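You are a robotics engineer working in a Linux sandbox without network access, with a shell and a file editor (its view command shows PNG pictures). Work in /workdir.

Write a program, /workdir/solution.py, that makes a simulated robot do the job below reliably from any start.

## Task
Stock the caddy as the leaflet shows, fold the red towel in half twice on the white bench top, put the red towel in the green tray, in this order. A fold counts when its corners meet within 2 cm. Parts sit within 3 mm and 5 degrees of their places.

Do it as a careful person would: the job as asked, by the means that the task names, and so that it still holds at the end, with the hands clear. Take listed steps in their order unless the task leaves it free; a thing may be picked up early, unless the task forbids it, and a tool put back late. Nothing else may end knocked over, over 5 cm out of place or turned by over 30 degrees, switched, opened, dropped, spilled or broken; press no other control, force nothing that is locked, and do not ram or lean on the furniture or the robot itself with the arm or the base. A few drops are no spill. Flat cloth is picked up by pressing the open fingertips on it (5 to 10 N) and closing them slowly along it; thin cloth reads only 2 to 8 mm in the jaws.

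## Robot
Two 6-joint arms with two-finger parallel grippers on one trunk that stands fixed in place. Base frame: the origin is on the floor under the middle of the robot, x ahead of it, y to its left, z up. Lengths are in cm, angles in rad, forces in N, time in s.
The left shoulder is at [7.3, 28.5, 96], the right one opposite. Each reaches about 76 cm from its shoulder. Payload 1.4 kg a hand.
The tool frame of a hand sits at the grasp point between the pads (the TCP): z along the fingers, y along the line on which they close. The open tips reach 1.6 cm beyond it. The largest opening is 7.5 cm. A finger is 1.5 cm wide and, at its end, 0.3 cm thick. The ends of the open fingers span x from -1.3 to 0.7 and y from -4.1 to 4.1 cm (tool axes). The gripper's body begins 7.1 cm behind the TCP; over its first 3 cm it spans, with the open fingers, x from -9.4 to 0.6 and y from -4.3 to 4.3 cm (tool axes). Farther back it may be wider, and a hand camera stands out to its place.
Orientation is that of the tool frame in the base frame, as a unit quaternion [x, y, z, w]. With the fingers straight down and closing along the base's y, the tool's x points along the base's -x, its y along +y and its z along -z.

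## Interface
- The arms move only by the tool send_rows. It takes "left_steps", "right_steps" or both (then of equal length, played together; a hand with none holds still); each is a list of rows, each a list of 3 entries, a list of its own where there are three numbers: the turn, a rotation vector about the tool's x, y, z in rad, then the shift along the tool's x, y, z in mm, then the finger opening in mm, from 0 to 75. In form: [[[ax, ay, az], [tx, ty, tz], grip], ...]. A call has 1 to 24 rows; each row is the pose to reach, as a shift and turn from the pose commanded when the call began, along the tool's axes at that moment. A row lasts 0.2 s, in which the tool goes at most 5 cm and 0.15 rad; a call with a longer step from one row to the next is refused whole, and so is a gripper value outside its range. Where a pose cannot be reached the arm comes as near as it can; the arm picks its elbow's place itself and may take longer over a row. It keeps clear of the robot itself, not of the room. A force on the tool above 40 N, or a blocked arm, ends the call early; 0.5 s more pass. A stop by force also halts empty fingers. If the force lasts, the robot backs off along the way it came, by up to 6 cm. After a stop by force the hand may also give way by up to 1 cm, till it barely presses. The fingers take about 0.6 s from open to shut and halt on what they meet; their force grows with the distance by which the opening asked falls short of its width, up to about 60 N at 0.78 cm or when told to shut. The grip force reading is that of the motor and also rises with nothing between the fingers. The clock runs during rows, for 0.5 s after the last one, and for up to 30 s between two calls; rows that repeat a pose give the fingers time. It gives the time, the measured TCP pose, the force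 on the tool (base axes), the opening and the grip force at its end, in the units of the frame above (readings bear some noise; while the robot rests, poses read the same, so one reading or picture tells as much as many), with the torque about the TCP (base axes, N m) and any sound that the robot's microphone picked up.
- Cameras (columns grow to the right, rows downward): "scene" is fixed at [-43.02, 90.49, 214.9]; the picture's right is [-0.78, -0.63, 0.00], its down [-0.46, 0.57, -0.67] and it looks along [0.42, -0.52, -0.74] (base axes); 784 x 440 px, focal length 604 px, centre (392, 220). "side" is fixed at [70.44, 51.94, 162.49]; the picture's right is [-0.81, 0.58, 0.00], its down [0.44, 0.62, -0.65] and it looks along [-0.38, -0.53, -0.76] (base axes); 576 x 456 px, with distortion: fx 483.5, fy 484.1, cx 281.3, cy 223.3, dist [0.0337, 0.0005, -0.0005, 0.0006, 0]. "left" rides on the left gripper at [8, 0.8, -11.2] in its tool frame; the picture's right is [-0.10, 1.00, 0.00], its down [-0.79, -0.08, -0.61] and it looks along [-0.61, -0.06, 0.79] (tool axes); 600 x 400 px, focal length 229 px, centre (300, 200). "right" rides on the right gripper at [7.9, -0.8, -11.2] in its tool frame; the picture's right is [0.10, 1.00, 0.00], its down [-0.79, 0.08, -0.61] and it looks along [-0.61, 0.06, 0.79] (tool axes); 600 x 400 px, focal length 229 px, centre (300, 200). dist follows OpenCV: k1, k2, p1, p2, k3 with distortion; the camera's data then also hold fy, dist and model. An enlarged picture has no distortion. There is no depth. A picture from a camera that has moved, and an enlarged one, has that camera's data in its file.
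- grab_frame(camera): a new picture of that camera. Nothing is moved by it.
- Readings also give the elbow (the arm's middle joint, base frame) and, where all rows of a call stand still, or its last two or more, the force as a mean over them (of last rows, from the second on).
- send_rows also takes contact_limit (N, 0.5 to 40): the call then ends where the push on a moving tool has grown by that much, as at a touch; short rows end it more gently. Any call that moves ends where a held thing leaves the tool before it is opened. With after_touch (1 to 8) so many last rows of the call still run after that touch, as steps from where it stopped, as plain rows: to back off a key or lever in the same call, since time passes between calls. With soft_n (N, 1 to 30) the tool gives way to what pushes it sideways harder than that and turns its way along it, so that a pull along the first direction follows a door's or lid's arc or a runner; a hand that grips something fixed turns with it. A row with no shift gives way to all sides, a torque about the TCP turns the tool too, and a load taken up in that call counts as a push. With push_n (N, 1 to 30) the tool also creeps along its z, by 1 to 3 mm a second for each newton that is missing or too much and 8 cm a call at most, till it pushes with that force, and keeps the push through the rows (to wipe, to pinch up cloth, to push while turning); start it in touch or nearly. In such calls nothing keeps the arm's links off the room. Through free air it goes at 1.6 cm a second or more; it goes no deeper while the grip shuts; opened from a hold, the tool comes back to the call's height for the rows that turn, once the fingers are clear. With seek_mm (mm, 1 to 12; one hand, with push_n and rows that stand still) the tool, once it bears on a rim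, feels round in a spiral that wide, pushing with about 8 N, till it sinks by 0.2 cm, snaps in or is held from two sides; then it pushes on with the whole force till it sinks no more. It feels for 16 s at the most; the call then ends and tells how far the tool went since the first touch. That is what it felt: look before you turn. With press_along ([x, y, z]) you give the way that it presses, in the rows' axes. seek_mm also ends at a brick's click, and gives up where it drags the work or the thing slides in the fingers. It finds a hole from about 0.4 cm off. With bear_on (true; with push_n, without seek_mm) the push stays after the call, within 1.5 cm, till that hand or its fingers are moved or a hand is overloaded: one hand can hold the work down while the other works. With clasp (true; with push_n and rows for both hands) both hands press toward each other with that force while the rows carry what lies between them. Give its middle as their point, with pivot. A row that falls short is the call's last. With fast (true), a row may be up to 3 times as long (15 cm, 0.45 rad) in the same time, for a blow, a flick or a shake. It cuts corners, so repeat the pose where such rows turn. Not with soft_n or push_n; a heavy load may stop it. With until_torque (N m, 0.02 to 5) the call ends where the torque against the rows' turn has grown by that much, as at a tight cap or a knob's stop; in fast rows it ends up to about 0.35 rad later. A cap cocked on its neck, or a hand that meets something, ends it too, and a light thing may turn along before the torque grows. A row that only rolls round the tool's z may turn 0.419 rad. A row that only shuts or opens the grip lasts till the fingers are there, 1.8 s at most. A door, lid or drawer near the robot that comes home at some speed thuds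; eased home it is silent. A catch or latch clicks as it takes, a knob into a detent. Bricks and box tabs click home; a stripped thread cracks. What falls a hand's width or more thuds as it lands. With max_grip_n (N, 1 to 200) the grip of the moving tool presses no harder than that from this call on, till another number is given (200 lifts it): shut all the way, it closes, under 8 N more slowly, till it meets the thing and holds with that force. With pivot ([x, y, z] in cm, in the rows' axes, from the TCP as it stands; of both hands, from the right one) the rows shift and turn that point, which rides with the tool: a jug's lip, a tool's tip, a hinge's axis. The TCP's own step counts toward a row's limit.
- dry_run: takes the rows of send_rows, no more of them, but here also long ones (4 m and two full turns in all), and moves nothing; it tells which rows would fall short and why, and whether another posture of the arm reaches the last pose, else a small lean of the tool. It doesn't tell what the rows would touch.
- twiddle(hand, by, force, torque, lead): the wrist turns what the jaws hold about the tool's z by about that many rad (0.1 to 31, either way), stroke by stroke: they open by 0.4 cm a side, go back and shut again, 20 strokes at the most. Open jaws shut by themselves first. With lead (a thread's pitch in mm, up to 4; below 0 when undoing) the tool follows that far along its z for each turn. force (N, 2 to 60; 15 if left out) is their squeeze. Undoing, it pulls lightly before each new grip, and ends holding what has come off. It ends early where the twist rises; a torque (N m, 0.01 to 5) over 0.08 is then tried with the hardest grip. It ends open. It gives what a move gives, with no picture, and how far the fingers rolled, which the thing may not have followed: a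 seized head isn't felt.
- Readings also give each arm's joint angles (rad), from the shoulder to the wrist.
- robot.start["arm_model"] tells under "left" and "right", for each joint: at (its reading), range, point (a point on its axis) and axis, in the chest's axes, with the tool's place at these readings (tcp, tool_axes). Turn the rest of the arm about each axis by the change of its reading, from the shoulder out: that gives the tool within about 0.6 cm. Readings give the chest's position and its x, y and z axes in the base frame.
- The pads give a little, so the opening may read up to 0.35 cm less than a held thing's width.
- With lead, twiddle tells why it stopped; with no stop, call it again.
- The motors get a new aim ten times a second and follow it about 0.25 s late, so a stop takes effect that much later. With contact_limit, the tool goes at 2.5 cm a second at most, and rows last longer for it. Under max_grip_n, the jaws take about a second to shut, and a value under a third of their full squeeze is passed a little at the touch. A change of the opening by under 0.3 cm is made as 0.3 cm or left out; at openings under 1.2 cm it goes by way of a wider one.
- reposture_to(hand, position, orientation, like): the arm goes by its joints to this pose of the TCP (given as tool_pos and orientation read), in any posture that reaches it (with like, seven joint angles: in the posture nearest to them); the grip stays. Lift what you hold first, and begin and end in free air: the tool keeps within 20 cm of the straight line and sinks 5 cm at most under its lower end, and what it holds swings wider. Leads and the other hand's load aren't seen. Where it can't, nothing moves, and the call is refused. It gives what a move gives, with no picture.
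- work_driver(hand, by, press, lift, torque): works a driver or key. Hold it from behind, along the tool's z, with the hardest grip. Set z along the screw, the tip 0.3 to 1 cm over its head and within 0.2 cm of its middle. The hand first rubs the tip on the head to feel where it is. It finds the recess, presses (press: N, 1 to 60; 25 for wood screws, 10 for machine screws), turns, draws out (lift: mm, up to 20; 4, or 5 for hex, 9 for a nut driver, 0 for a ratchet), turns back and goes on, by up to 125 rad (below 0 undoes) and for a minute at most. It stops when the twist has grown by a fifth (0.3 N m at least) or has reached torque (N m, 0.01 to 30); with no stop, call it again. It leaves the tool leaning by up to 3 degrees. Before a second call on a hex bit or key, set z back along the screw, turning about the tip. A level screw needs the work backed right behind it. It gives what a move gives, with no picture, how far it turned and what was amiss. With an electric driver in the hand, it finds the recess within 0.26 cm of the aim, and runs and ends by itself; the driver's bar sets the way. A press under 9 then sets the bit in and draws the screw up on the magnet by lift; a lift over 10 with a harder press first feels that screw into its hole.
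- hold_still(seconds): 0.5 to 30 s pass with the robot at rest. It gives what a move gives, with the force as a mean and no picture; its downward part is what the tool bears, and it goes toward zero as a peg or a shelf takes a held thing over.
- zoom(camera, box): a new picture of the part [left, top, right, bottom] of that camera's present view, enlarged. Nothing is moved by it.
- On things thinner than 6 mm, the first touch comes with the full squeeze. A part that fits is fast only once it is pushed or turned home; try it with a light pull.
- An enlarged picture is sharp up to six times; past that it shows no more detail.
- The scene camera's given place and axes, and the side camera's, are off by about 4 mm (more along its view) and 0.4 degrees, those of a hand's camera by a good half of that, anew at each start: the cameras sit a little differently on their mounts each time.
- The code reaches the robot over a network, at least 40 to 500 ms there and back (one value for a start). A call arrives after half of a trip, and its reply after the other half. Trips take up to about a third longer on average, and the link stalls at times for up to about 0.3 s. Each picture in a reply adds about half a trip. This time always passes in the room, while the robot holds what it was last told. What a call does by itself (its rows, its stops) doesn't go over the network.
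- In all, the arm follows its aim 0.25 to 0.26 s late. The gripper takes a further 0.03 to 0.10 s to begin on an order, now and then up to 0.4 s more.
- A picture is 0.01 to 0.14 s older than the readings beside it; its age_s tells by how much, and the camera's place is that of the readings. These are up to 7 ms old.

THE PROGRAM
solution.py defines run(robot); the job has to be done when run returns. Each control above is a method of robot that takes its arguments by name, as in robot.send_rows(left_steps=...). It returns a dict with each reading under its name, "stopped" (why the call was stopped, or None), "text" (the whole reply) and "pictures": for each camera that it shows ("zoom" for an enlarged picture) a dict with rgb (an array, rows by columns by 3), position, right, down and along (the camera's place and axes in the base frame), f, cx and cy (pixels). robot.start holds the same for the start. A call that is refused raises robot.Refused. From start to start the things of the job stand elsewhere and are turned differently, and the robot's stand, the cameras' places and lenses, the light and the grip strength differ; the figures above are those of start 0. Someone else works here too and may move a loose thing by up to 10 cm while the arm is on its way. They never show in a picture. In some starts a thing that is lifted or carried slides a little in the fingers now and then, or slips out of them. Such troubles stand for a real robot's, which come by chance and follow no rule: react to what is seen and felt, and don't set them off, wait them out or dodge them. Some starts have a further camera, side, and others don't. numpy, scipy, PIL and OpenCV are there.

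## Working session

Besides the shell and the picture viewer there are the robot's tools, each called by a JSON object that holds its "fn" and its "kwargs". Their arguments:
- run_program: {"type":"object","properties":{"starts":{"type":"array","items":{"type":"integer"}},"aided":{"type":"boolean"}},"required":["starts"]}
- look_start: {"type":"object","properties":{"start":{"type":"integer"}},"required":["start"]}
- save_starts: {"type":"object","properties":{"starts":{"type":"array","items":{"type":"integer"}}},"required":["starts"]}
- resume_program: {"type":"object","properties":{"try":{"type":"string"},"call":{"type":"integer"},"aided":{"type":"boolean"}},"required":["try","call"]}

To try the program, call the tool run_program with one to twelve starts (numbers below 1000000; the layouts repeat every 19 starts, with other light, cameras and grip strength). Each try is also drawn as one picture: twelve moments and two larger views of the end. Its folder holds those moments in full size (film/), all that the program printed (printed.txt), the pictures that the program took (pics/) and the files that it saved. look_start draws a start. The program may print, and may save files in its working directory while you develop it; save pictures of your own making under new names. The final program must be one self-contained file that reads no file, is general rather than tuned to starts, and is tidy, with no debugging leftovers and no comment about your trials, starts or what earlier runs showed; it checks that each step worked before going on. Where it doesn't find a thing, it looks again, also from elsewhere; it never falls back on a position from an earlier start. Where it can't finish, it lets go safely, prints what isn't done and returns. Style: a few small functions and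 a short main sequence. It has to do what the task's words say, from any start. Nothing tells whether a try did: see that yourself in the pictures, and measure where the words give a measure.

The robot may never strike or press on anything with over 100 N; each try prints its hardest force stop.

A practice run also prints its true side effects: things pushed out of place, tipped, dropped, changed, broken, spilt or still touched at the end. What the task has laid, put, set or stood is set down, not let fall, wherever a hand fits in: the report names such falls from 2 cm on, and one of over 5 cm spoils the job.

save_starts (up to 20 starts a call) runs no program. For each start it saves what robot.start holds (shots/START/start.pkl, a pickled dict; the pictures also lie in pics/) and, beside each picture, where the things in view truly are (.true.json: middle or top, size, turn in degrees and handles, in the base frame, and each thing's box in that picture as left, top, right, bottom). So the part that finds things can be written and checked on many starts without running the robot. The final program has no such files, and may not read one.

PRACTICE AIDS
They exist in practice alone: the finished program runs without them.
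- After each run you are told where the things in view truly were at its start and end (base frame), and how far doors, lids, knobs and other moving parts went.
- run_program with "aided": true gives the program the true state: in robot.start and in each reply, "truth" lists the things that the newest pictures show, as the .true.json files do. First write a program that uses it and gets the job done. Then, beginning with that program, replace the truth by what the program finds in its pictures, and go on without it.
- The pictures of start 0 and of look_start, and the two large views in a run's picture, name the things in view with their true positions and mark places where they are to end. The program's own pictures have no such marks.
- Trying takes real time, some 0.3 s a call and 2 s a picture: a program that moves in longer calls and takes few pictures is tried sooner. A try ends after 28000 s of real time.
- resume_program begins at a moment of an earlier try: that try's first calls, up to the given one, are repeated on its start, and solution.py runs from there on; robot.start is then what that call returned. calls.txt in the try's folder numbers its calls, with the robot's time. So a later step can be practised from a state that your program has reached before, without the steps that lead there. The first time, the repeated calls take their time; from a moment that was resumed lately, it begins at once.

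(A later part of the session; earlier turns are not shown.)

{"fn": "run_program", "kwargs": {"starts": [56,40,38,53,47,50,52,45,41,42,44,46], "aided": true}}

```text
start 56: the program ran to its end; ended at 483 s after 394 calls; force stops 0; side effects: none; picture: runs/013_start56/film.png
truly, at the start (base frame, cm): signal horn middle [35.5, -13.9, 80.2], turned 36.0 degrees; sun lotion bottle middle [28.3, -29.0, 80.0], turned -43.0 degrees; sting spray can middle [19.9, -27.6, 79.4], turned 101.0 degrees; lesson wax block middle [21.9, -47.6, 76.7], turned -13.0 degrees; lesson wax block middle [39.0, -49.3, 76.7], turned -134.0 degrees; face zinc stick middle [25.2, -20.4, 77.5], turned 116.0 degrees; face zinc stick middle [23.0, -56.3, 77.5], turned -60.0 degrees; face zinc stick middle [28.0, -41.5, 77.5], turned 35.0 degrees; face zinc stick middle [21.7, -15.3, 77.5], turned 23.0 degrees; red towel middle [34.1, 9.0, 75.9], its own corners [[22.1, 9.0, 74.3], [36.6, 13.9, 74.3], [48.4, 10.4, 76.9], [27.1, -5.4, 74.3]], 34% lying open; white bench top top [51.6, 7.0, 74.0], turned -90.0 degrees; green tray top [34.6, 43.0, 74.4], turned -90.0 degrees; lesson caddy middle [43.1, -30.5, 75.5], turned -90.0 degrees; leaflet middle [69.6, -17.5, 87.3], turned -102.0 degrees
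truly, at the end (base frame, cm): signal horn middle [49.1, -23.4, 81.0], turned 62.0 degrees; sun lotion bottle middle [49.2, -30.6, 80.8], turned -123.0 degrees; sting spray can middle [49.1, -37.4, 80.2], turned 52.0 degrees; lesson wax block middle [43.0, -25.6, 77.5], turned -90.0 degrees; lesson wax block middle [42.9, -35.5, 77.5], turned 90.0 degrees; face zinc stick middle [37.1, -22.3, 78.3], turned 106.0 degrees; face zinc stick middle [37.1, -27.7, 78.3], turned 90.0 degrees; face zinc stick middle [37.2, -33.1, 78.3], turned 135.0 degrees; face zinc stick middle [37.2, -38.5, 78.3], turned -27.0 degrees; red towel middle [29.8, -5.9, 75.6], its own corners [[16.4, -4.4, 74.3], [41.0, 11.3, 74.6], [27.3, -18.6, 74.3], [16.6, -0.6, 75.1]], 45% lying open; white bench top top [51.6, 7.0, 74.0], turned -90.0 degrees; green tray top [34.6, 43.0, 74.4], turned -90.0 degrees; lesson caddy middle [43.1, -30.5, 75.5], turned -90.0 degrees; green tray middle [34.6, 43.0, 76.0], turned -90.0 degrees

start 40: the program ran to its end; ended at 778 s after 496 calls; force stops 1, the hardest at 40 N; side effects: none; picture: runs/013_start40/film.png
truly, at the start (base frame, cm): signal horn middle [48.0, -41.0, 80.2], turned -2.0 degrees; sun lotion bottle middle [49.1, -34.8, 80.0], turned -102.0 degrees; sting spray can middle [47.1, -13.6, 79.4], turned 85.0 degrees; lesson wax block middle [39.2, -48.1, 76.7], turned -73.0 degrees; lesson wax block middle [39.2, -31.9, 76.7], turned -6.0 degrees; face zinc stick middle [62.1, -49.0, 77.5], turned -98.0 degrees; face zinc stick middle [55.6, -39.8, 77.5], turned -78.0 degrees; face zinc stick middle [45.9, -5.2, 77.5], turned 143.0 degrees; face zinc stick middle [49.4, -23.3, 77.5], turned 12.0 degrees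; red towel middle [55.2, 14.5, 75.9], its own corners [[46.8, 23.9, 74.3], [59.9, 18.4, 74.3], [68.4, 6.9, 76.8], [41.1, 3.7, 74.3]], 37% lying open; white bench top top [71.6, 12.0, 74.0], turned -90.0 degrees; green tray top [54.6, 48.0, 74.4], turned -90.0 degrees
truly, at the end (base frame, cm): signal horn middle [69.0, -18.6, 81.0], turned -21.0 degrees; sun lotion bottle middle [69.1, -25.6, 80.8], turned -29.0 degrees; sting spray can middle [69.1, -32.4, 80.2], turned 63.0 degrees; lesson wax block middle [62.9, -20.6, 77.5], turned 90.0 degrees; lesson wax block middle [62.9, -30.5, 77.5], turned 90.0 degrees; face zinc stick middle [57.1, -17.4, 78.3], turned -19.0 degrees; face zinc stick middle [57.1, -22.7, 78.3], turned -18.0 degrees; face zinc stick middle [57.1, -28.1, 78.3], turned 163.0 degrees; face zinc stick middle [57.1, -33.6, 78.3], turned 2.0 degrees; red towel middle [54.7, 47.6, 75.7], its own corners [[44.3, 53.3, 74.7], [43.2, 52.7, 75.5], [44.7, 55.2, 75.9], [45.9, 54.8, 76.9]], 26% lying open; white bench top top [71.6, 12.0, 74.0], turned -90.0 degrees; green tray top [54.6, 48.0, 74.4], turned -90.0 degrees; green tray middle [54.6, 48.0, 76.0], turned -90.0 degrees

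start 38: the program ran to its end; ended at 649 s after 383 calls; force stops 1, the hardest at 40 N; side effects: none; picture: runs/013_start38/film.png
truly, at the start (base frame, cm): signal horn middle [30.0, -32.8, 80.2], turned 179.0 degrees; sun lotion bottle middle [25.6, -50.3, 80.0], turned -160.0 degrees; sting spray can middle [26.9, -41.4, 79.4], turned -7.0 degrees; lesson wax block middle [27.7, -61.5, 76.7], turned -65.0 degrees; lesson wax block middle [34.0, -41.8, 76.7], turned 98.0 degrees; face zinc stick middle [46.4, -61.5, 77.5], turned 45.0 degrees; face zinc stick middle [42.3, -55.6, 77.5], turned -101.0 degrees; face zinc stick middle [32.7, -23.3, 77.5], turned 30.0 degrees; face zinc stick middle [28.1, -11.9, 77.5], turned -30.0 degrees; red towel middle [45.8, -2.7, 75.9], its own corners [[34.5, 2.8, 74.3], [49.3, 1.8, 74.3], [60.0, -5.5, 77.5], [35.0, -15.9, 74.3]], 35% lying open; white bench top top [56.6, -3.0, 74.0], turned -90.0 degrees; green tray top [39.6, 33.0, 74.4], turned -90.0 degrees; green tray middle [39.6, 33.0, 76.0], turned -90.0 degrees; lesson caddy middle [48.1, -40.5, 75.5], turned -90.0 degrees
truly, at the end (base frame, cm): signal horn middle [54.2, -33.5, 81.0], turned -112.0 degrees; sun lotion bottle middle [54.2, -40.6, 80.8], turned -149.0 degrees; sting spray can middle [54.2, -47.5, 80.2], turned 44.0 degrees; lesson wax block middle [48.0, -35.6, 77.5], turned -90.0 degrees; lesson wax block middle [48.0, -45.4, 77.5], turned 90.0 degrees; face zinc stick middle [42.2, -32.3, 78.3], turned 135.0 degrees; face zinc stick middle [42.1, -37.9, 78.3], turned -140.0 degrees; face zinc stick middle [42.2, -43.3, 78.3], turned -49.0 degrees; face zinc stick middle [42.2, -48.7, 78.3], turned -99.0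 degrees; red towel middle [37.7, 32.2, 75.6], its own corners [[28.4, 38.3, 74.7], [28.0, 39.0, 75.3], [26.9, 39.7, 75.7], [28.1, 39.4, 76.4]], 27% lying open; white bench top top [56.6, -3.0, 74.0], turned -90.0 degrees; green tray top [39.6, 33.0, 74.4], turned -90.0 degrees; green tray middle [39.6, 33.0, 76.0], turned -90.0 degrees; lesson caddy middle [48.1, -40.5, 75.5], turned -90.0 degrees

start 53: the program ran to its end; ended at 535 s after 397 calls; force stops 1, the hardest at 40 N; side effects: none; picture: runs/013_start53/film.png
truly, at the start (base frame, cm): signal horn middle [57.0, -63.2, 80.2], turned -17.0 degrees; sun lotion bottle middle [35.2, -32.7, 80.0], turned -14.0 degrees; sting spray can middle [35.7, -14.5, 79.4], turned 152.0 degrees; lesson wax block middle [36.3, -60.8, 76.7], turned 34.0 degrees; lesson wax block middle [36.0, -50.7, 76.7], turned 144.0 degrees; face zinc stick middle [39.8, -26.3, 77.5], turned 78.0 degrees; face zinc stick middle [45.7, -47.6, 77.5], turned -92.0 degrees; face zinc stick middle [54.3, -21.0, 77.5], turned 85.0 degrees; face zinc stick middle [38.9, -39.3, 77.5], turned 140.0 degrees; red towel middle [53.0, 1.1, 75.9], its own corners [[43.6, 9.2, 74.3], [57.8, 4.8, 74.5], [66.7, -5.2, 76.5], [40.0, -9.4, 74.3]], 36% lying open; white bench top top [66.6, -3.0, 74.0], turned -90.0 degrees; green tray top [49.6, 33.0, 74.4], turned -90.0 degrees; green tray middle [49.6, 33.0, 76.0], turned -90.0 degrees
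truly, at the end (base frame, cm): signal horn middle [64.2, -33.4, 81.0], turned -36.0 degrees; sun lotion bottle middle [64.1, -40.4, 80.8], turned -21.0 degrees; sting spray can middle [64.1, -47.4, 80.2], turned 100.0 degrees; lesson wax block middle [58.0, -35.4, 77.5], turned 90.0 degrees; lesson wax block middle [58.0, -45.5, 77.5], turned -90.0 degrees; face zinc stick middle [52.0, -32.3, 78.3], turned 118.0 degrees; face zinc stick middle [52.2, -37.7, 78.3], turned -22.0 degrees; face zinc stick middle [52.2, -43.2, 78.3], turned 5.0 degrees; face zinc stick middle [52.2, -48.5, 78.3], turned 140.0 degrees; red towel middle [50.9, -13.2, 76.1], its own corners [[50.9, 0.4, 74.3], [53.8, 0.2, 74.3], [41.6, -25.2, 74.3], [49.4, -5.0, 79.6]], 25% lying open; white bench top top [66.6, -3.0, 74.0], turned -90.0 degrees; green tray top [49.6, 33.0, 74.4], turned -90.0 degrees; green tray middle [49.6, 33.0, 76.0], turned -90.0 degrees; lesson caddy middle [58.1, -40.5, 75.5], turned -90.0 degrees

start 47: the program ran to its end; ended at 505 s after 373 calls; force stops 0; side effects: none; picture: runs/013_start47/film.png
truly, at the start (base frame, cm): signal horn middle [38.7, -54.1, 80.2], turned -73.0 degrees; sun lotion bottle middle [44.3, -31.6, 80.0], turned -82.0 degrees; sting spray can middle [50.0, -12.8, 79.4], turned 165.0 degrees; lesson wax block middle [41.9, -38.0, 76.7], turned 168.0 degrees; lesson wax block middle [31.9, -51.6, 76.7], turned 93.0 degrees; face zinc stick middle [36.2, -12.0, 77.5], turned -86.0 degrees; face zinc stick middle [34.7, -39.4, 77.5], turned 97.0 degrees; face zinc stick middle [35.2, -21.0, 77.5], turned -105.0 degrees; face zinc stick middle [44.3, -44.9, 77.5], turned 17.0 degrees; red towel middle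 [56.5, 1.9, 75.9], its own corners [[45.3, 7.5, 74.3], [59.9, 6.4, 74.3], [71.1, -0.8, 76.7], [46.1, -11.1, 74.9]], 34% lying open; white bench top top [66.6, 7.0, 74.0], turned -90.0 degrees; green tray top [49.6, 43.0, 74.4], turned -90.0 degrees; lesson caddy middle [58.1, -30.5, 75.5], turned -90.0 degrees
truly, at the end (base frame, cm): signal horn middle [64.0, -23.4, 81.0], turned -73.0 degrees; sun lotion bottle middle [64.0, -30.5, 80.8], turned -92.0 degrees; sting spray can middle [64.2, -37.4, 80.2], turned 136.0 degrees; lesson wax block middle [58.0, -25.5, 77.5], turned -90.0 degrees; lesson wax block middle [58.0, -35.4, 77.5], turned 90.0 degrees; face zinc stick middle [52.2, -22.3, 78.3], turned -65.0 degrees; face zinc stick middle [52.2, -27.7, 78.3], turned 167.0 degrees; face zinc stick middle [52.2, -33.1, 78.3], turned -75.0 degrees; face zinc stick middle [52.2, -38.5, 78.3], turned 27.0 degrees; red towel middle [52.3, 35.3, 75.9], its own corners [[61.5, 19.4, 74.3], [60.5, 22.6, 74.2], [42.1, 50.1, 75.7], [43.0, 49.8, 76.5]], 37% lying open; white bench top top [66.6, 7.0, 74.0], turned -90.0 degrees; green tray top [49.6, 43.0, 74.4], turned -90.0 degrees; green tray middle [49.6, 43.0, 76.0], turned -90.0 degrees; lesson caddy middle [58.1, -30.5, 75.5], turned -90.0 degrees

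start 50: the program ran to its end; ended at 663 s after 451 calls; force stops 0; side effects: none; picture: runs/013_start50/film.png
truly, at the start (base frame, cm): signal horn middle [42.2, -22.7, 80.2], turned -140.0 degrees; sun lotion bottle middle [35.0, -12.1, 80.0], turned -17.0 degrees; sting spray can middle [42.6, -30.6, 79.4], turned -157.0 degrees; lesson wax block middle [45.6, -51.7, 76.7], turned 0.0 degrees; lesson wax block middle [40.3, -58.3, 76.7], turned -18.0 degrees; face zinc stick middle [35.9, -35.8, 77.5], turned -29.0 degrees; face zinc stick middle [35.3, -28.2, 77.5], turned 68.0 degrees; face zinc stick middle [50.8, -46.2, 77.5], turned 177.0 degrees; face zinc stick middle [37.1, -48.0, 77.5], turned -131.0 degrees; red towel middle [45.8, 10.5, 75.9], its own corners [[37.5, 19.6, 74.3], [50.9, 14.3, 74.5], [59.2, 3.1, 76.4], [32.0, -0.1, 74.3]], 37% lying open; white bench top top [66.6, 7.0, 74.0], turned -90.0 degrees; green tray top [49.6, 43.0, 74.4], turned -90.0 degrees; lesson caddy middle [58.1, -30.5, 75.5], turned -90.0 degrees
truly, at the end (base frame, cm): signal horn middle [64.0, -23.4, 81.0], turned 170.0 degrees; sun lotion bottle middle [64.2, -30.5, 80.8], turned -47.0 degrees; sting spray can middle [64.2, -37.5, 80.2], turned -107.0 degrees; lesson wax block middle [58.0, -25.6, 77.5], turned -90.0 degrees; lesson wax block middle [58.0, -35.5, 77.5], turned -90.0 degrees; face zinc stick middle [52.2, -22.3, 78.3], turned 31.0 degrees; face zinc stick middle [52.2, -27.7, 78.3], turned 118.0 degrees; face zinc stick middle [52.2, -33.1, 78.3], turned -113.0 degrees; face zinc stick middle [52.2, -38.7, 78.3], turned -110.0 degrees; red towel middle [53.2, 33.3, 75.6], its own corners [[58.6, 16.4,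 74.3], [53.9, 15.7, 74.2], [61.0, 51.4, 75.0], [45.1, 49.4, 74.7]], 46% lying open; white bench top top [66.6, 7.0, 74.0], turned -90.0 degrees; green tray top [49.6, 43.0, 74.4], turned -90.0 degrees; green tray middle [49.6, 43.0, 76.0], turned -90.0 degrees; lesson caddy middle [58.1, -30.5, 75.5], turned -90.0 degrees

start 52: the program ran to its end; ended at 758 s after 498 calls; force stops 0; side effects: none; picture: runs/013_start52/film.png
truly, at the start (base frame, cm): signal horn middle [43.3, -12.6, 80.2], turned -166.0 degrees; sun lotion bottle middle [63.1, -47.1, 80.0], turned -152.0 degrees; sting spray can middle [32.6, -24.3, 79.4], turned -164.0 degrees; lesson wax block middle [37.0, -44.2, 76.7], turned 133.0 degrees; lesson wax block middle [43.4, -34.7, 76.7], turned -57.0 degrees; face zinc stick middle [39.0, -52.4, 77.5], turned 159.0 degrees; face zinc stick middle [43.8, -57.8, 77.5], turned -163.0 degrees; face zinc stick middle [36.6, -15.2, 77.5], turned 141.0 degrees; face zinc stick middle [38.9, -26.7, 77.5], turned -63.0 degrees; red towel middle [49.7, 10.8, 75.9], its own corners [[39.4, 17.3, 74.3], [53.8, 15.2, 74.3], [64.1, 7.6, 76.7], [38.7, -1.4, 74.3]], 34% lying open; white bench top top [66.6, 7.0, 74.0], turned -90.0 degrees; green tray top [49.6, 43.0, 74.4], turned -90.0 degrees
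truly, at the end (base frame, cm): signal horn middle [64.3, -23.4, 81.0], turned 133.0 degrees; sun lotion bottle middle [64.1, -30.5, 80.8], turned -144.0 degrees; sting spray can middle [64.2, -37.5, 80.2], turned 166.0 degrees; lesson wax block middle [58.0, -25.5, 77.5], turned -90.0 degrees; lesson wax block middle [58.0, -35.5, 77.5], turned -90.0 degrees; face zinc stick middle [52.2, -22.4, 78.3], turned -111.0 degrees; face zinc stick middle [52.2, -27.9, 78.3], turned -133.0 degrees; face zinc stick middle [52.1, -33.1, 78.3], turned 161.0 degrees; face zinc stick middle [52.2, -38.6, 78.3], turned -84.0 degrees; red towel middle [49.5, 41.9, 75.8], its own corners [[38.9, 48.6, 74.7], [38.6, 49.3, 75.4], [41.1, 50.2, 76.6], [42.3, 48.3, 76.8]], 27% lying open; white bench top top [66.6, 7.0, 74.0], turned -90.0 degrees; green tray top [49.6, 43.0, 74.4], turned -90.0 degrees; green tray middle [49.6, 43.0, 76.0], turned -90.0 degrees; lesson caddy middle [58.1, -30.5, 75.5], turned -90.0 degrees

start 45: the program ran to its end; ended at 513 s after 374 calls; force stops 1, the hardest at 40 N; side effects: none; picture: runs/013_start45/film.png
truly, at the start (base frame, cm): signal horn middle [27.5, -32.1, 80.2], turned -82.0 degrees; sun lotion bottle middle [25.0, -56.0, 80.0], turned 168.0 degrees; sting spray can middle [32.9, -12.7, 79.4], turned 54.0 degrees; lesson wax block middle [43.5, -47.1, 76.7], turned 180.0 degrees; lesson wax block middle [29.0, -45.0, 76.7], turned -90.0 degrees; face zinc stick middle [38.2, -56.7, 77.5], turned -64.0 degrees; face zinc stick middle [42.7, -10.5, 77.5], turned 8.0 degrees; face zinc stick middle [32.9, -36.7, 77.5], turned -6.0 degrees; face zinc stick middle [34.0, -31.5, 77.5], turned -72.0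 degrees; red towel middle [37.6, 8.1, 75.9], its own corners [[25.4, 10.2, 74.3], [39.5, 13.5, 74.3], [51.8, 11.1, 76.9], [32.7, -7.9, 74.3]], 35% lying open; white bench top top [56.6, 7.0, 74.0], turned -90.0 degrees; green tray top [39.6, 43.0, 74.4], turned -90.0 degrees; lesson caddy middle [48.1, -30.5, 75.5], turned -90.0 degrees
truly, at the end (base frame, cm): signal horn middle [54.2, -23.5, 81.0], turned -74.0 degrees; sun lotion bottle middle [54.2, -30.6, 80.8], turned -113.0 degrees; sting spray can middle [54.2, -37.6, 80.2], turned 14.0 degrees; lesson wax block middle [48.0, -25.6, 77.5], turned 90.0 degrees; lesson wax block middle [47.8, -35.6, 77.5], turned -90.0 degrees; face zinc stick middle [42.1, -22.3, 78.3], turned 75.0 degrees; face zinc stick middle [42.2, -27.7, 78.3], turned 27.0 degrees; face zinc stick middle [42.2, -33.1, 78.3], turned 54.0 degrees; face zinc stick middle [42.2, -38.7, 78.3], turned -123.0 degrees; red towel middle [37.5, 41.7, 75.6], its own corners [[27.9, 48.0, 74.7], [27.0, 48.5, 75.3], [27.9, 49.5, 76.2], [29.2, 48.9, 76.4]], 27% lying open; white bench top top [56.6, 7.0, 74.0], turned -90.0 degrees; green tray top [39.6, 43.0, 74.4], turned -90.0 degrees; green tray middle [39.6, 43.0, 76.0], turned -90.0 degrees; lesson caddy middle [48.1, -30.5, 75.5], turned -90.0 degrees

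start 41: the program ran to its end; ended at 690 s after 469 calls; force stops 0; side effects: none; picture: runs/013_start41/film.png
truly, at the start (base frame, cm): signal horn middle [55.0, -50.5, 80.2], turned 82.0 degrees; sun lotion bottle middle [29.5, -40.5, 80.0], turned -66.0 degrees; sting spray can middle [44.9, -17.4, 79.4], turned 161.0 degrees; lesson wax block middle [36.2, -56.0, 76.7], turned -13.0 degrees; lesson wax block middle [46.9, -56.2, 76.7], turned 26.0 degrees; face zinc stick middle [32.8, -22.7, 77.5], turned 66.0 degrees; face zinc stick middle [36.9, -50.9, 77.5], turned 178.0 degrees; face zinc stick middle [39.0, -26.4, 77.5], turned -71.0 degrees; face zinc stick middle [38.3, -15.5, 77.5], turned -157.0 degrees; red towel middle [41.6, 6.2, 75.9], its own corners [[29.4, 6.6, 74.3], [43.1, 11.7, 74.4], [54.7, 11.3, 77.2], [39.2, -10.8, 74.3]], 35% lying open; white bench top top [61.6, 2.0, 74.0], turned -90.0 degrees; green tray top [44.6, 38.0, 74.4], turned -90.0 degrees; lesson caddy middle [53.1, -35.5, 75.5], turned -90.0 degrees
truly, at the end (base frame, cm): signal horn middle [59.2, -28.6, 81.0], turned 36.0 degrees; sun lotion bottle middle [59.2, -35.5, 80.8], turned -46.0 degrees; sting spray can middle [59.2, -42.4, 80.2], turned 132.0 degrees; lesson wax block middle [53.0, -30.4, 77.5], turned -89.0 degrees; lesson wax block middle [52.9, -40.6, 77.5], turned -90.0 degrees; face zinc stick middle [47.2, -27.3, 78.3], turned 105.0 degrees; face zinc stick middle [47.2, -32.9, 78.3], turned -102.0 degrees; face zinc stick middle [47.2, -38.2, 78.3], turned -151.0 degrees; face zinc stick middle [47.2, -43.6, 78.3], turned 163.0 degrees; red towel middle [44.7, 39.2, 75.7], its own corners [[34.7, 46.6, 74.7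], [34.2, 44.5, 75.2], [32.6, 44.9, 75.4], [48.3, 37.4, 77.4]], 26% lying open; white bench top top [61.6, 2.0, 74.0], turned -90.0 degrees; green tray top [44.6, 38.0, 74.4], turned -90.0 degrees; green tray middle [44.6, 38.0, 76.0], turned -90.0 degrees; lesson caddy middle [53.1, -35.5, 75.5], turned -90.0 degrees

start 42: the program ran to its end; ended at 609 s after 342 calls; force stops 0; side effects: none; picture: runs/013_start42/film.png
truly, at the start (base frame, cm): signal horn middle [37.5, -29.0, 80.2], turned -42.0 degrees; sun lotion bottle middle [36.4, -40.8, 80.0], turned -85.0 degrees; sting spray can middle [29.6, -12.5, 79.4], turned 164.0 degrees; lesson wax block middle [28.7, -48.3, 76.7], turned -90.0 degrees; lesson wax block middle [37.2, -52.1, 76.7], turned -45.0 degrees; face zinc stick middle [29.3, -36.3, 77.5], turned -22.0 degrees; face zinc stick middle [34.3, -62.0, 77.5], turned -163.0 degrees; face zinc stick middle [34.5, -21.0, 77.5], turned 174.0 degrees; face zinc stick middle [30.7, -29.6, 77.5], turned 35.0 degrees; red towel middle [44.9, 2.6, 76.0], its own corners [[33.6, 6.7, 74.3], [48.0, 7.5, 74.3], [59.5, 2.5, 76.8], [36.6, -12.5, 74.3]], 35% lying open; white bench top top [61.6, 2.0, 74.0], turned -90.0 degrees; green tray top [44.6, 38.0, 74.4], turned -90.0 degrees; lesson caddy middle [53.1, -35.5, 75.5], turned -90.0 degrees
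truly, at the end (base frame, cm): signal horn middle [34.8, -26.9, 76.0], turned -115.0 degrees; sun lotion bottle middle [58.8, -35.7, 80.8], turned -115.0 degrees; sting spray can middle [58.9, -42.7, 80.2], turned 111.0 degrees; lesson wax block middle [28.7, -48.3, 76.7], turned -90.0 degrees; lesson wax block middle [37.2, -52.1, 76.7], turned -45.0 degrees; face zinc stick middle [29.3, -36.3, 77.5], turned -22.0 degrees; face zinc stick middle [34.3, -62.0, 77.5], turned -163.0 degrees; face zinc stick middle [34.5, -21.0, 77.5], turned 174.0 degrees; face zinc stick middle [30.7, -29.6, 77.5], turned 35.0 degrees; red towel middle [46.7, 30.2, 76.0], its own corners [[54.9, 13.4, 74.3], [56.1, 15.3, 74.3], [36.8, 44.9, 76.3], [38.2, 45.3, 77.5]], 37% lying open; white bench top top [61.6, 2.0, 74.0], turned -90.0 degrees; green tray top [44.6, 38.0, 74.4], turned -90.0 degrees; green tray middle [44.6, 38.0, 76.0], turned -90.0 degrees; lesson caddy middle [52.7, -35.8, 75.5], turned -89.0 degrees

start 44: the program ran to its end; ended at 549 s after 372 calls; force stops 0; side effects: none; picture: runs/013_start44/film.png
truly, at the start (base frame, cm): signal horn middle [52.7, -9.4, 80.2], turned 132.0 degrees; sun lotion bottle middle [33.6, -32.4, 80.0], turned -128.0 degrees; sting spray can middle [33.2, -19.5, 79.4], turned -104.0 degrees; lesson wax block middle [36.1, -45.8, 76.7], turned -162.0 degrees; lesson wax block middle [24.0, -39.0, 76.7], turned -158.0 degrees; face zinc stick middle [24.5, -21.3, 77.5], turned 66.0 degrees; face zinc stick middle [50.5, -49.9, 77.5], turned 69.0 degrees; face zinc stick middle [27.6, -53.3, 77.5], turned -46.0 degrees; face zinc stick middle [37.5, -13.0, 77.5], turned 162.0 degrees; red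 towel middle [42.2, 9.2, 76.0], its own corners [[30.9, 12.8, 74.3], [45.1, 14.2, 74.3], [56.7, 9.8, 76.4], [34.5, -5.5, 74.3]], 34% lying open; white bench top top [56.6, 7.0, 74.0], turned -90.0 degrees; green tray top [39.6, 43.0, 74.4], turned -90.0 degrees; lesson caddy middle [48.1, -30.5, 75.5], turned -90.0 degrees
truly, at the end (base frame, cm): signal horn middle [54.2, -23.5, 81.0], turned 161.0 degrees; sun lotion bottle middle [54.2, -30.4, 80.8], turned -88.0 degrees; sting spray can middle [54.0, -37.5, 80.2], turned -134.0 degrees; lesson wax block middle [47.9, -25.6, 77.5], turned 90.0 degrees; lesson wax block middle [47.9, -35.6, 77.5], turned 90.0 degrees; face zinc stick middle [42.2, -22.3, 78.3], turned 56.0 degrees; face zinc stick middle [42.1, -27.7, 78.3], turned 139.0 degrees; face zinc stick middle [42.0, -33.2, 78.3], turned 55.0 degrees; face zinc stick middle [42.2, -38.6, 78.3], turned 122.0 degrees; red towel middle [40.4, 36.4, 76.3], its own corners [[37.3, 25.7, 77.5], [35.6, 26.4, 78.7], [30.7, 50.6, 75.0], [31.8, 50.4, 75.3]], 29% lying open; white bench top top [56.6, 7.0, 74.0], turned -90.0 degrees; green tray top [39.6, 43.0, 74.4], turned -90.0 degrees; green tray middle [39.6, 43.0, 76.0], turned -90.0 degrees; lesson caddy middle [48.1, -30.5, 75.5], turned -90.0 degrees

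start 46: the program ran to its end; ended at 838 s after 535 calls; force stops 0; side effects: none; picture: runs/013_start46/film.png
truly, at the start (base frame, cm): signal horn middle [29.0, -46.8, 80.2], turned -169.0 degrees; sun lotion bottle middle [36.5, -45.5, 80.0], turned 46.0 degrees; sting spray can middle [38.5, -36.2, 79.4], turned -96.0 degrees; lesson wax block middle [36.0, -61.1, 76.7], turned 97.0 degrees; lesson wax block middle [56.3, -54.5, 76.7], turned -160.0 degrees; face zinc stick middle [38.1, -23.6, 77.5], turned -130.0 degrees; face zinc stick middle [29.3, -53.4, 77.5], turned 11.0 degrees; face zinc stick middle [30.0, -27.1, 77.5], turned 126.0 degrees; face zinc stick middle [31.9, -14.2, 77.5], turned -94.0 degrees; red towel middle [50.1, -4.2, 75.9], its own corners [[38.0, -3.3, 74.3], [52.2, 0.7, 74.3], [64.5, -1.6, 76.3], [44.7, -19.4, 74.3]], 34% lying open; white bench top top [61.6, 2.0, 74.0], turned -90.0 degrees; green tray top [44.6, 38.0, 74.4], turned -90.0 degrees; lesson caddy middle [53.1, -35.5, 75.5], turned -90.0 degrees
truly, at the end (base frame, cm): signal horn middle [59.2, -28.6, 81.0], turned -65.0 degrees; sun lotion bottle middle [59.2, -35.4, 80.8], turned -4.0 degrees; sting spray can middle [59.2, -42.4, 80.2], turned -96.0 degrees; lesson wax block middle [36.0, -61.1, 76.7], turned 97.0 degrees; lesson wax block middle [56.3, -54.5, 76.7], turned -160.0 degrees; face zinc stick middle [38.1, -23.6, 77.5], turned -130.0 degrees; face zinc stick middle [29.3, -53.4, 77.5], turned 11.0 degrees; face zinc stick middle [30.0, -27.1, 77.5], turned 126.0 degrees; face zinc stick middle [19.7, -9.2, 5.9], turned -126.0 degrees; red towel middle [45.6, 39.1, 75.7], its own corners [[35.0, 44.8, 74.7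], [35.9, 45.5, 75.1], [34.5, 46.6, 75.3], [46.1, 40.1, 77.3]], 27% lying open; white bench top top [61.6, 2.0, 74.0], turned -90.0 degrees; green tray top [44.6, 38.0, 74.4], turned -90.0 degrees; green tray middle [44.6, 38.0, 76.0], turned -90.0 degrees; lesson caddy middle [53.1, -35.5, 75.5], turned -90.0 degrees
```

```bash
cd /workdir/runs; for d in 013_*; do echo "== $d $(grep -h layout $d/log.txt | cut -d']' -f2- | cut -c1-130)"; grep -h "F1\|F2\|END\|FAILED\|PUTBACK\|Error\|flat1 w\|pinch3\|pinch4\|drag3 w" $d/log.txt | cut -d']' -f2- | sed 's/tips.*//' | cut -c1-150; done
```

```text
== 013_start38  layout 0 {'slack': 0.5, 'sh': 0.4, 'drag': 0, 'off': 5, 'g': (4.2, -0.9, 0, 0), 'le': 30, 't': (5.5, 7, 1, 1, 12)} [ 0.88 -0.05]
 flat1 w 7.48 7.51 23.8 16.1 74.3 | 49.4 19.0 74.7 | 54.3 -22.3 74.3 | 25.1 -23.6 74.3 0.92 76.7 
 flat1 w 7.51 7.51 23.9 16.4 74.8 | 52.5 17.9 74.6 | 54.3 -23.8 74.3 | 25.3 -23.7 74.3 0.97 75.3 
 F1 [0.3 0.  0.8] [1.  0.1 0.1]
 pinch3 w 7.45 0.81 43.5 20.1 74.3 | 43.9 20.1 75.2 | 43.2 -20.2 75.3 | 42.3 -19.9 74.8 0.48 76.9 
 drag3 w 7.45 0.76 44.9 -2.4 74.3 | 45.2 -2.5 75.2 | 43.1 -29.0 95.5 | 42.4 -28.4 94.1 0.32 97.2 
 F2 1.8 (-0.4 -0.4 0.3) (-0.0 -0.4 0.9) (0.6 1.1 1.7) (-0.1 -0.4 2.1)
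 pinch4 w 1.3 7.51 43.2 -4.8 74.3 | 45.0 -5.9 76.3 | 45.6 -4.8 76.2 | 45.4 -5.7 79.3 0.23 79.3 
 END 2.1 (0.6 -0.8 0.7) (0.2 -0.1 1.3) (-1.0 0.6 1.7) (0.2 0.3 2.4) K [-11.9   6. ]
== 013_start40  layout 2 {'slack': 2.0, 'sh': 0.4, 'drag': 0, 'off': 7.3, 'g': (5.8, 1, 1, 6), 'le': 30, 't': (5.5, 7, 1, 1, 12)} [-0.23  0.19]
 flat1 w 7.47 7.51 33.0 32.1 68.0 | 53.3 33.1 74.9 | 58.8 -7.3 74.3 | 32.8 -7.8 69.9 0.82 76.6 
 flat1 w 7.51 7.51 34.1 31.6 72.4 | 52.1 33.8 74.8 | 55.4 -7.7 74.3 | 33.9 -8.2 72.0 0.77 75.4 
 flat1 w 7.47 7.47 38.6 32.0 74.3 | 48.6 33.9 74.9 | 51.0 -7.7 74.3 | 38.0 -9.2 74.6 0.64 75.3 
 F1 [-0.6  0.5  1.1] [0.7 0.3 0.3]
 pinch3 w 7.47 0.78 52.6 34.9 74.3 | 52.1 35.4 75.5 | 51.2 -5.5 76.3 | 50.0 -5.7 74.5 0.48 76.8 
 drag3 w 7.47 0.78 53.2 12.2 74.4 | 52.7 12.8 75.5 | 51.1 -13.8 97.6 | 49.9 -14.6 95.9 0.32 98.4 
 F2 3.0 (-0.3 0.7 0.3) (-0.7 1.3 1.2) (0.7 -0.3 2.1) (0.2 -1.6 2.7)
 pinch4 w 1.29 7.47 51.7 10.3 74.3 | 51.8 10.2 75.6 | 54.0 9.4 78.2 | 53.2 8.3 78.9 0.24 79.3 
 END 3.4 (-0.2 -0.7 0.7) (-1.3 -1.3 1.5) (0.2 1.2 1.9) (1.4 0.8 2.9) K [-10.06   6.01]
== 013_start41  layout 3 {'slack': 0.5, 'sh': 0.4, 'drag': 0, 'off': 7.3, 'g': (4.2, -0.9, 0, 0), 'le': 30, 't': (5.5, 7, 1, 1, 12)} [0.22 0.12]
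 PUTBACK horn
 flat1 w 7.5 7.46 27.2 22.4 74.5 | 55.1 24.0 74.7 | 56.5 -17.7 74.3 | 26.9 -17.9 74.6 0.98 75.7 
 F1 [-1.8 -0.4  1. ] [-1.7 -0.4  0.2]
 pinch3 w 7.49 0.49 45.2 25.3 74.3 | 43.4 24.9 75.3 | 41.4 -15.9 74.8 | 43.8 -16.2 74.6 0.5 76.5 
 drag3 w 7.49 0.47 44.5 2.4 74.3 | 42.7 2.1 75.3 | 41.7 -24.7 95.2 | 34.1 -26.1 88.1 0.34 97.8 
 F2 17.0 (2.9 2.9 0.3) (1.2 2.7 0.9) (1.6 4.8 1.4) (-5.7 -10.5 2.7)
 pinch4 w 1.09 7.47 43.9 0.8 76.2 | 42.4 -0.7 77.1 | 42.6 0.4 76.7 | 35.6 -10.8 76.6 0.23 79.4 
 END 17.4 (-2.7 3.3 0.7) (-3.2 1.2 1.2) (-4.8 1.6 1.4) (10.8 -6.0 3.4) K [-7.04  5.42]
== 013_start42  layout 4 {'slack': 2.0, 'sh': 0.4, 'drag': 1.8, 'off': 7.3, 'g': (4.2, 1, 1, 6), 'le': 30, 't': (5.5, 7, 0.5, 0.5, 35)} [-0.35 -0
 PUTBACK horn
 FAILED the horn thing is not in its pocket
 flat1 w 7.5 7.48 27.1 20.7 75.2 | 53.3 23.2 74.7 | 55.7 -18.4 74.3 | 26.6 -19.0 74.3 0.95 76.9 
 F1 [ 0.6 -0.1  0.9] [0.5 0.  0.4]
 F1b 1.8 [ 0.5 -0.1  0.9] [0.5 0.  0.4]
 pinch3 w 7.5 0.44 43.0 25.8 74.3 | 43.5 25.7 75.2 | 42.9 -15.6 75.4 | 42.6 -15.5 74.9 0.47 76.7 
 drag3 w 7.5 0.42 43.2 5.1 74.3 | 43.7 4.8 75.2 | 40.6 -25.1 95.7 | 36.5 -25.3 92.2 0.35 97.6 
 F2 4.1 (-0.8 1.8 0.3) (-0.4 1.5 1.2) (0.7 -1.1 2.1) (0.5 -2.1 2.5)
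 pinch4 w 0.62 7.48 42.8 3.8 75.4 | 42.4 3.7 76.6 | 44.7 1.5 76.5 | 44.4 0.7 76.8 0.25 77.9 
 END 36.3 (8.5 -16.3 0.3) (9.7 -14.4 0.3) (-9.8 15.1 2.3) (-8.4 15.5 3.5) K [ 1.79 -8.34]
== 013_start44  layout 6 {'slack': 0.5, 'sh': 0.4, 'drag': 1.8, 'off': 5, 'g': (5.8, 1, 1, 6), 'le': 30, 't': (5.5, 7, 0.5, 0.5, 35)} [ 0.16 -0.0
 flat1 w 7.47 7.47 22.1 26.0 74.7 | 50.6 29.7 74.7 | 53.8 -12.0 74.3 | 24.9 -14.5 74.3 0.97 75.4 
 F1 [0.8 0.3 0.9] [0.7 0.3 0.2]
 F1b 1.8 [0.6 0.3 0.8] [0.6 0.3 0.3]
 pinch3 w 7.5 0.75 42.7 29.9 74.3 | 43.4 30.2 75.1 | 43.8 -8.0 75.0 | 42.7 -8.4 74.3 0.48 76.8 
 drag3 w 7.5 0.75 44.0 7.8 74.3 | 44.7 8.1 75.2 | 43.2 -17.0 96.5 | 41.9 -17.7 95.7 0.33 98.6 
 F2 1.5 (-0.5 0.3 0.3) (0.2 0.5 1.1) (0.2 0.2 1.9) (0.0 -1.0 2.1)
 pinch4 w 0.87 7.44 44.2 5.6 74.3 | 43.9 6.8 75.5 | 44.8 5.5 77.1 | 45.0 5.3 77.7 0.23 78.2 
 END 25.8 (3.5 -12.6 3.5) (1.8 -11.9 4.7) (-3.2 12.3 1.0) (-2.1 12.1 1.3) K [-5.83 -4.78]
== 013_start45  layout 7 {'slack': 2.0, 'sh': 0.4, 'drag': 0, 'off': 5, 'g': (5.8, 1, 1, 6), 'le': 30, 't': (5.5, 7, 1, 1, 12)} [0.35 0.07]
 flat1 w 7.49 7.49 24.5 24.7 74.3 | 49.1 28.6 74.8 | 53.2 -12.8 74.3 | 24.6 -14.6 74.3 0.93 76.9 
 flat1 w 7.49 7.45 24.1 25.7 74.3 | 50.1 29.0 74.8 | 52.7 -12.6 74.3 | 23.9 -13.3 74.3 0.92 76.9 
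 F1 [0.5 0.1 1. ] [0.9 0.3 0.2]
 pinch3 w 7.49 0.79 43.6 29.8 74.3 | 44.1 29.8 75.3 | 43.2 -9.3 76.6 | 42.0 -9.3 74.8 0.47 77.1 
 drag3 w 7.49 0.76 44.5 8.2 74.3 | 45.0 8.2 75.3 | 43.6 -17.3 97.0 | 42.3 -17.7 95.8 0.33 98.4 
 F2 2.5 (-0.5 0.9 0.3) (0.1 0.9 1.3) (0.7 -0.2 2.0) (-0.3 -1.6 2.4)
 pinch4 w 1.15 7.49 44.2 3.8 74.9 | 44.9 4.8 76.5 | 46.9 3.1 78.9 | 45.6 2.4 78.5 0.23 79.5 
 END 2.2 (-0.1 -0.7 0.7) (-1.0 -0.2 1.3) (-0.1 0.8 2.2) (1.2 0.2 2.4) K [-11.39   5.87]
== 013_start46  layout 8 {'slack': 2.0, 'sh': 0.4, 'drag': 1.8, 'off': 5, 'g': (4.2, -0.9, 0, 0), 'le': 30, 't': (5.5, 7, 0.5, 0.5, 35)} [-0.75  
 PUTBACK horn
 PUTBACK horn
 FAILED the grey thing is not in its pocket
 flat1 w 7.49 7.49 26.5 20.4 74.7 | 55.2 21.0 74.7 | 55.9 -20.7 74.3 | 27.3 -20.3 74.8 0.97 75.1 
 F1 [ 0.4 -0.8  1. ] [-0.7 -0.6  0.2]
 F1b 1.8 [ 0.4 -0.8  1. ] [-0.6 -0.6  0.2]
 pinch3 w 7.49 0.59 43.4 25.0 74.3 | 43.7 24.2 75.3 | 42.1 -15.6 75.8 | 42.7 -15.3 76.1 0.48 76.9 
 drag3 w 7.49 0.49 44.7 3.8 74.3 | 45.0 3.0 75.4 | 42.8 -23.1 95.2 | 38.1 -26.5 91.4 0.34 98.0 
 F2 12.5 (0.7 2.3 0.3) (1.0 1.6 0.9) (1.8 3.7 1.2) (-3.4 -7.7 2.8)
 pinch4 w 0.82 7.49 44.6 3.1 75.3 | 44.9 2.4 75.5 | 45.3 4.3 75.3 | 40.2 -6.3 77.0 0.26 78.5 
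 END 13.3 (-2.9 0.6 0.7) (-2.0 1.3 1.1) (-3.4 2.4 1.3) (8.2 -4.2 3.3) K [-6.58  6.33]
== 013_start47  layout 9 {'slack': 0.5, 'sh': 0.4, 'drag': 1.0, 'off': 7.3, 'g': (5.8, 1, 1, 6), 'le': 30, 't': (5.5, 7, 0.5, 0.5, 35)} [ 0.17 -0
 flat1 w 7.5 7.48 29.9 26.2 74.4 | 56.1 29.4 74.3 | 58.7 -12.4 74.3 | 29.5 -13.6 74.8 0.95 77.0 
 F1 [0.5 0.3 0.5] [0.5 0.3 0.3]
 F1b 1.0 [0.5 0.3 0.5] [0.6 0.3 0.3]
 pinch3 w 7.5 0.81 47.4 29.8 74.3 | 47.9 30.1 74.8 | 45.9 -10.8 76.4 | 45.2 -11.0 75.0 0.48 76.9 
 drag3 w 7.5 0.81 47.5 7.3 74.3 | 48.0 7.6 74.8 | 47.0 -18.2 98.4 | 45.7 -19.9 96.9 0.32 98.6 
 F2 3.5 (-0.6 1.1 0.3) (-0.1 1.4 0.8) (0.5 -0.5 2.0) (0.1 -2.1 2.6)
 pinch4 w 0.42 7.5 47.5 6.4 74.3 | 47.6 6.9 74.9 | 48.6 5.1 76.6 | 47.9 3.8 77.1 0.26 77.6 
 END 36.3 (9.8 -16.0 0.3) (8.8 -12.8 0.2) (-9.7 14.6 1.7) (-8.8 14.3 2.5) K [ 2.08 -7.57]
== 013_start50  layout 12 {'slack': 2.0, 'sh': 0.4, 'drag': 1.0, 'off': 7.3, 'g': (4.2, -0.9, 0, 0), 'le': 30, 't': (5.5, 7, 0.5, 0.5, 35)} [-0.6
 flat1 w 7.5 7.49 30.2 26.6 74.4 | 59.1 27.2 74.9 | 58.4 -14.4 74.3 | 29.6 -13.4 74.7 0.96 75.2 
 F1 [ 0.8 -0.1  1.1] [0.7 0.2 0.3]
 F1b 1.0 [ 0.7 -0.1  1.1] [0.7 0.1 0.3]
 pinch3 w 7.5 0.81 46.8 30.2 74.3 | 47.5 30.2 75.4 | 45.5 -11.1 75.9 | 44.8 -11.0 75.3 0.48 76.7 
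 drag3 w 7.5 0.76 46.5 9.4 74.3 | 47.2 9.3 75.4 | 45.2 -19.6 95.9 | 44.3 -19.5 95.4 0.34 96.5 
 F2 2.3 (-0.6 0.7 0.3) (0.1 0.7 1.2) (0.5 0.1 2.0) (-0.1 -1.5 2.5)
 pinch4 w 0.29 7.5 46.6 6.9 74.3 | 47.1 6.9 75.4 | 47.5 6.4 76.3 | 47.3 5.5 76.6 0.25 77.5 
 END 36.4 (4.0 -16.8 0.3) (-0.7 -17.5 0.2) (6.3 18.2 1.0) (-9.6 16.1 0.7) K [ 4.92 -9.83]
== 013_start52  layout 14 {'slack': 0.5, 'sh': 0.4, 'drag': 0, 'off': 5, 'g': (4.2, 1, 1, 6), 'le': 30, 't': (5.5, 7, 1, 1, 12)} [-0.07 -0.1 ]
 flat1 w 7.51 7.51 31.0 25.7 74.4 | 60.0 25.1 74.6 | 58.3 -16.6 74.3 | 29.2 -14.3 74.6 0.96 75.2 
 F1 [ 0.8 -0.4  0.8] [ 1.  -0.2  0.2]
 pinch3 w 7.45 0.43 46.4 30.4 74.4 | 47.2 30.1 75.2 | 47.3 -10.5 75.2 | 46.0 -10.6 74.7 0.49 76.3 
 drag3 w 7.45 0.43 47.0 10.6 74.4 | 47.7 10.1 75.3 | 46.8 -17.8 95.6 | 45.2 -18.7 95.3 0.34 97.0 
 F2 4.0 (-0.3 1.7 0.4) (0.4 1.2 1.2) (0.7 -0.6 2.5) (-0.8 -2.3 2.6)
 pinch4 w 1.43 7.51 45.9 8.3 74.3 | 46.6 8.9 75.7 | 48.8 5.7 78.1 | 46.7 4.6 77.8 0.24 78.8 
 BLOCKED pinch4 x_transfer x_towel
 END 3.8 (-1.3 -0.5 0.7) (-1.6 0.2 1.4) (0.9 1.1 2.6) (2.1 -0.8 2.8) K [-9.19  6.22]
== 013_start53  layout 15 {'slack': 2.0, 'sh': 0.4, 'drag': 1.0, 'off': 5, 'g': (4.2, 1, 1, 6), 'le': 30, 't': (5.5, 7, 0.5, 0.5, 35)} [0.41 0.12
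 flat1 w 7.49 7.49 30.5 16.0 74.6 | 54.1 16.8 74.8 | 58.4 -23.3 74.3 | 29.9 -23.8 74.3 0.9 77.0 
 flat1 w 7.49 7.45 30.3 15.9 75.2 | 58.5 17.4 74.9 | 57.9 -24.2 74.3 | 29.3 -22.8 74.2 0.92 75.9 
 F1 [ 3.4 -0.6  0.1] [4.6 1.5 0. ]
 F1b 1.0 [ 2.8 -0.1  0. ] [4.6 1.4 0. ]
 pinch3 w 7.49 0.2 53.9 20.2 74.3 | 56.7 20.1 74.3 | 55.6 -19.1 74.3 | 50.2 -18.5 74.4 0.36 77.3 
 drag3 w 7.49 0.2 51.5 -0.0 74.3 | 54.2 -0.2 74.3 | 43.3 -25.5 77.0 | 49.2 -27.5 97.0 0.25 99.5 
 F2 28.1 (2.1 7.8 0.3) (4.9 7.5 0.3) (-7.4 -17.8 0.3) (0.4 2.4 5.6)
 pinch4 w 0.0 7.49 51.2 0.6 74.3 | 54.2 0.3 74.3 | 42.0 -25.0 74.3 | 49.8 -4.8 79.5 0.25 80.1 
 END 28.2 (2.0 7.8 0.3) (4.9 7.6 0.3) (-7.3 -17.8 0.3) (0.5 2.4 5.6) K [ -0.67 -40.42]
== 013_start56  layout 18 {'slack': 0.5, 'sh': 0.4, 'drag': 0, 'off': 7.3, 'g': (4.2, 1, 1, 6), 'le': 30, 't': (5.5, 7, 1, 1, 12)} [ 0.2  -0.15]
 F1 [14.5  5.   0. ] [21.2 15.9  2.6]
 pinch3 w 7.5 0.34 22.3 8.9 74.3 | 36.7 13.9 74.3 | 48.7 9.6 77.2 | 27.7 -5.8 74.7 0.32 80.1 
 drag3 w 7.5 0.32 16.6 -4.5 74.3 | 41.1 11.5 74.6 | 31.3 -19.4 77.1 | 30.1 -18.2 92.4 0.45 98.9 
 F2 32.9 (-8.9 -1.4 0.3) (15.6 14.4 0.6) (2.0 -15.5 0.3) (-8.7 2.4 1.1)
```

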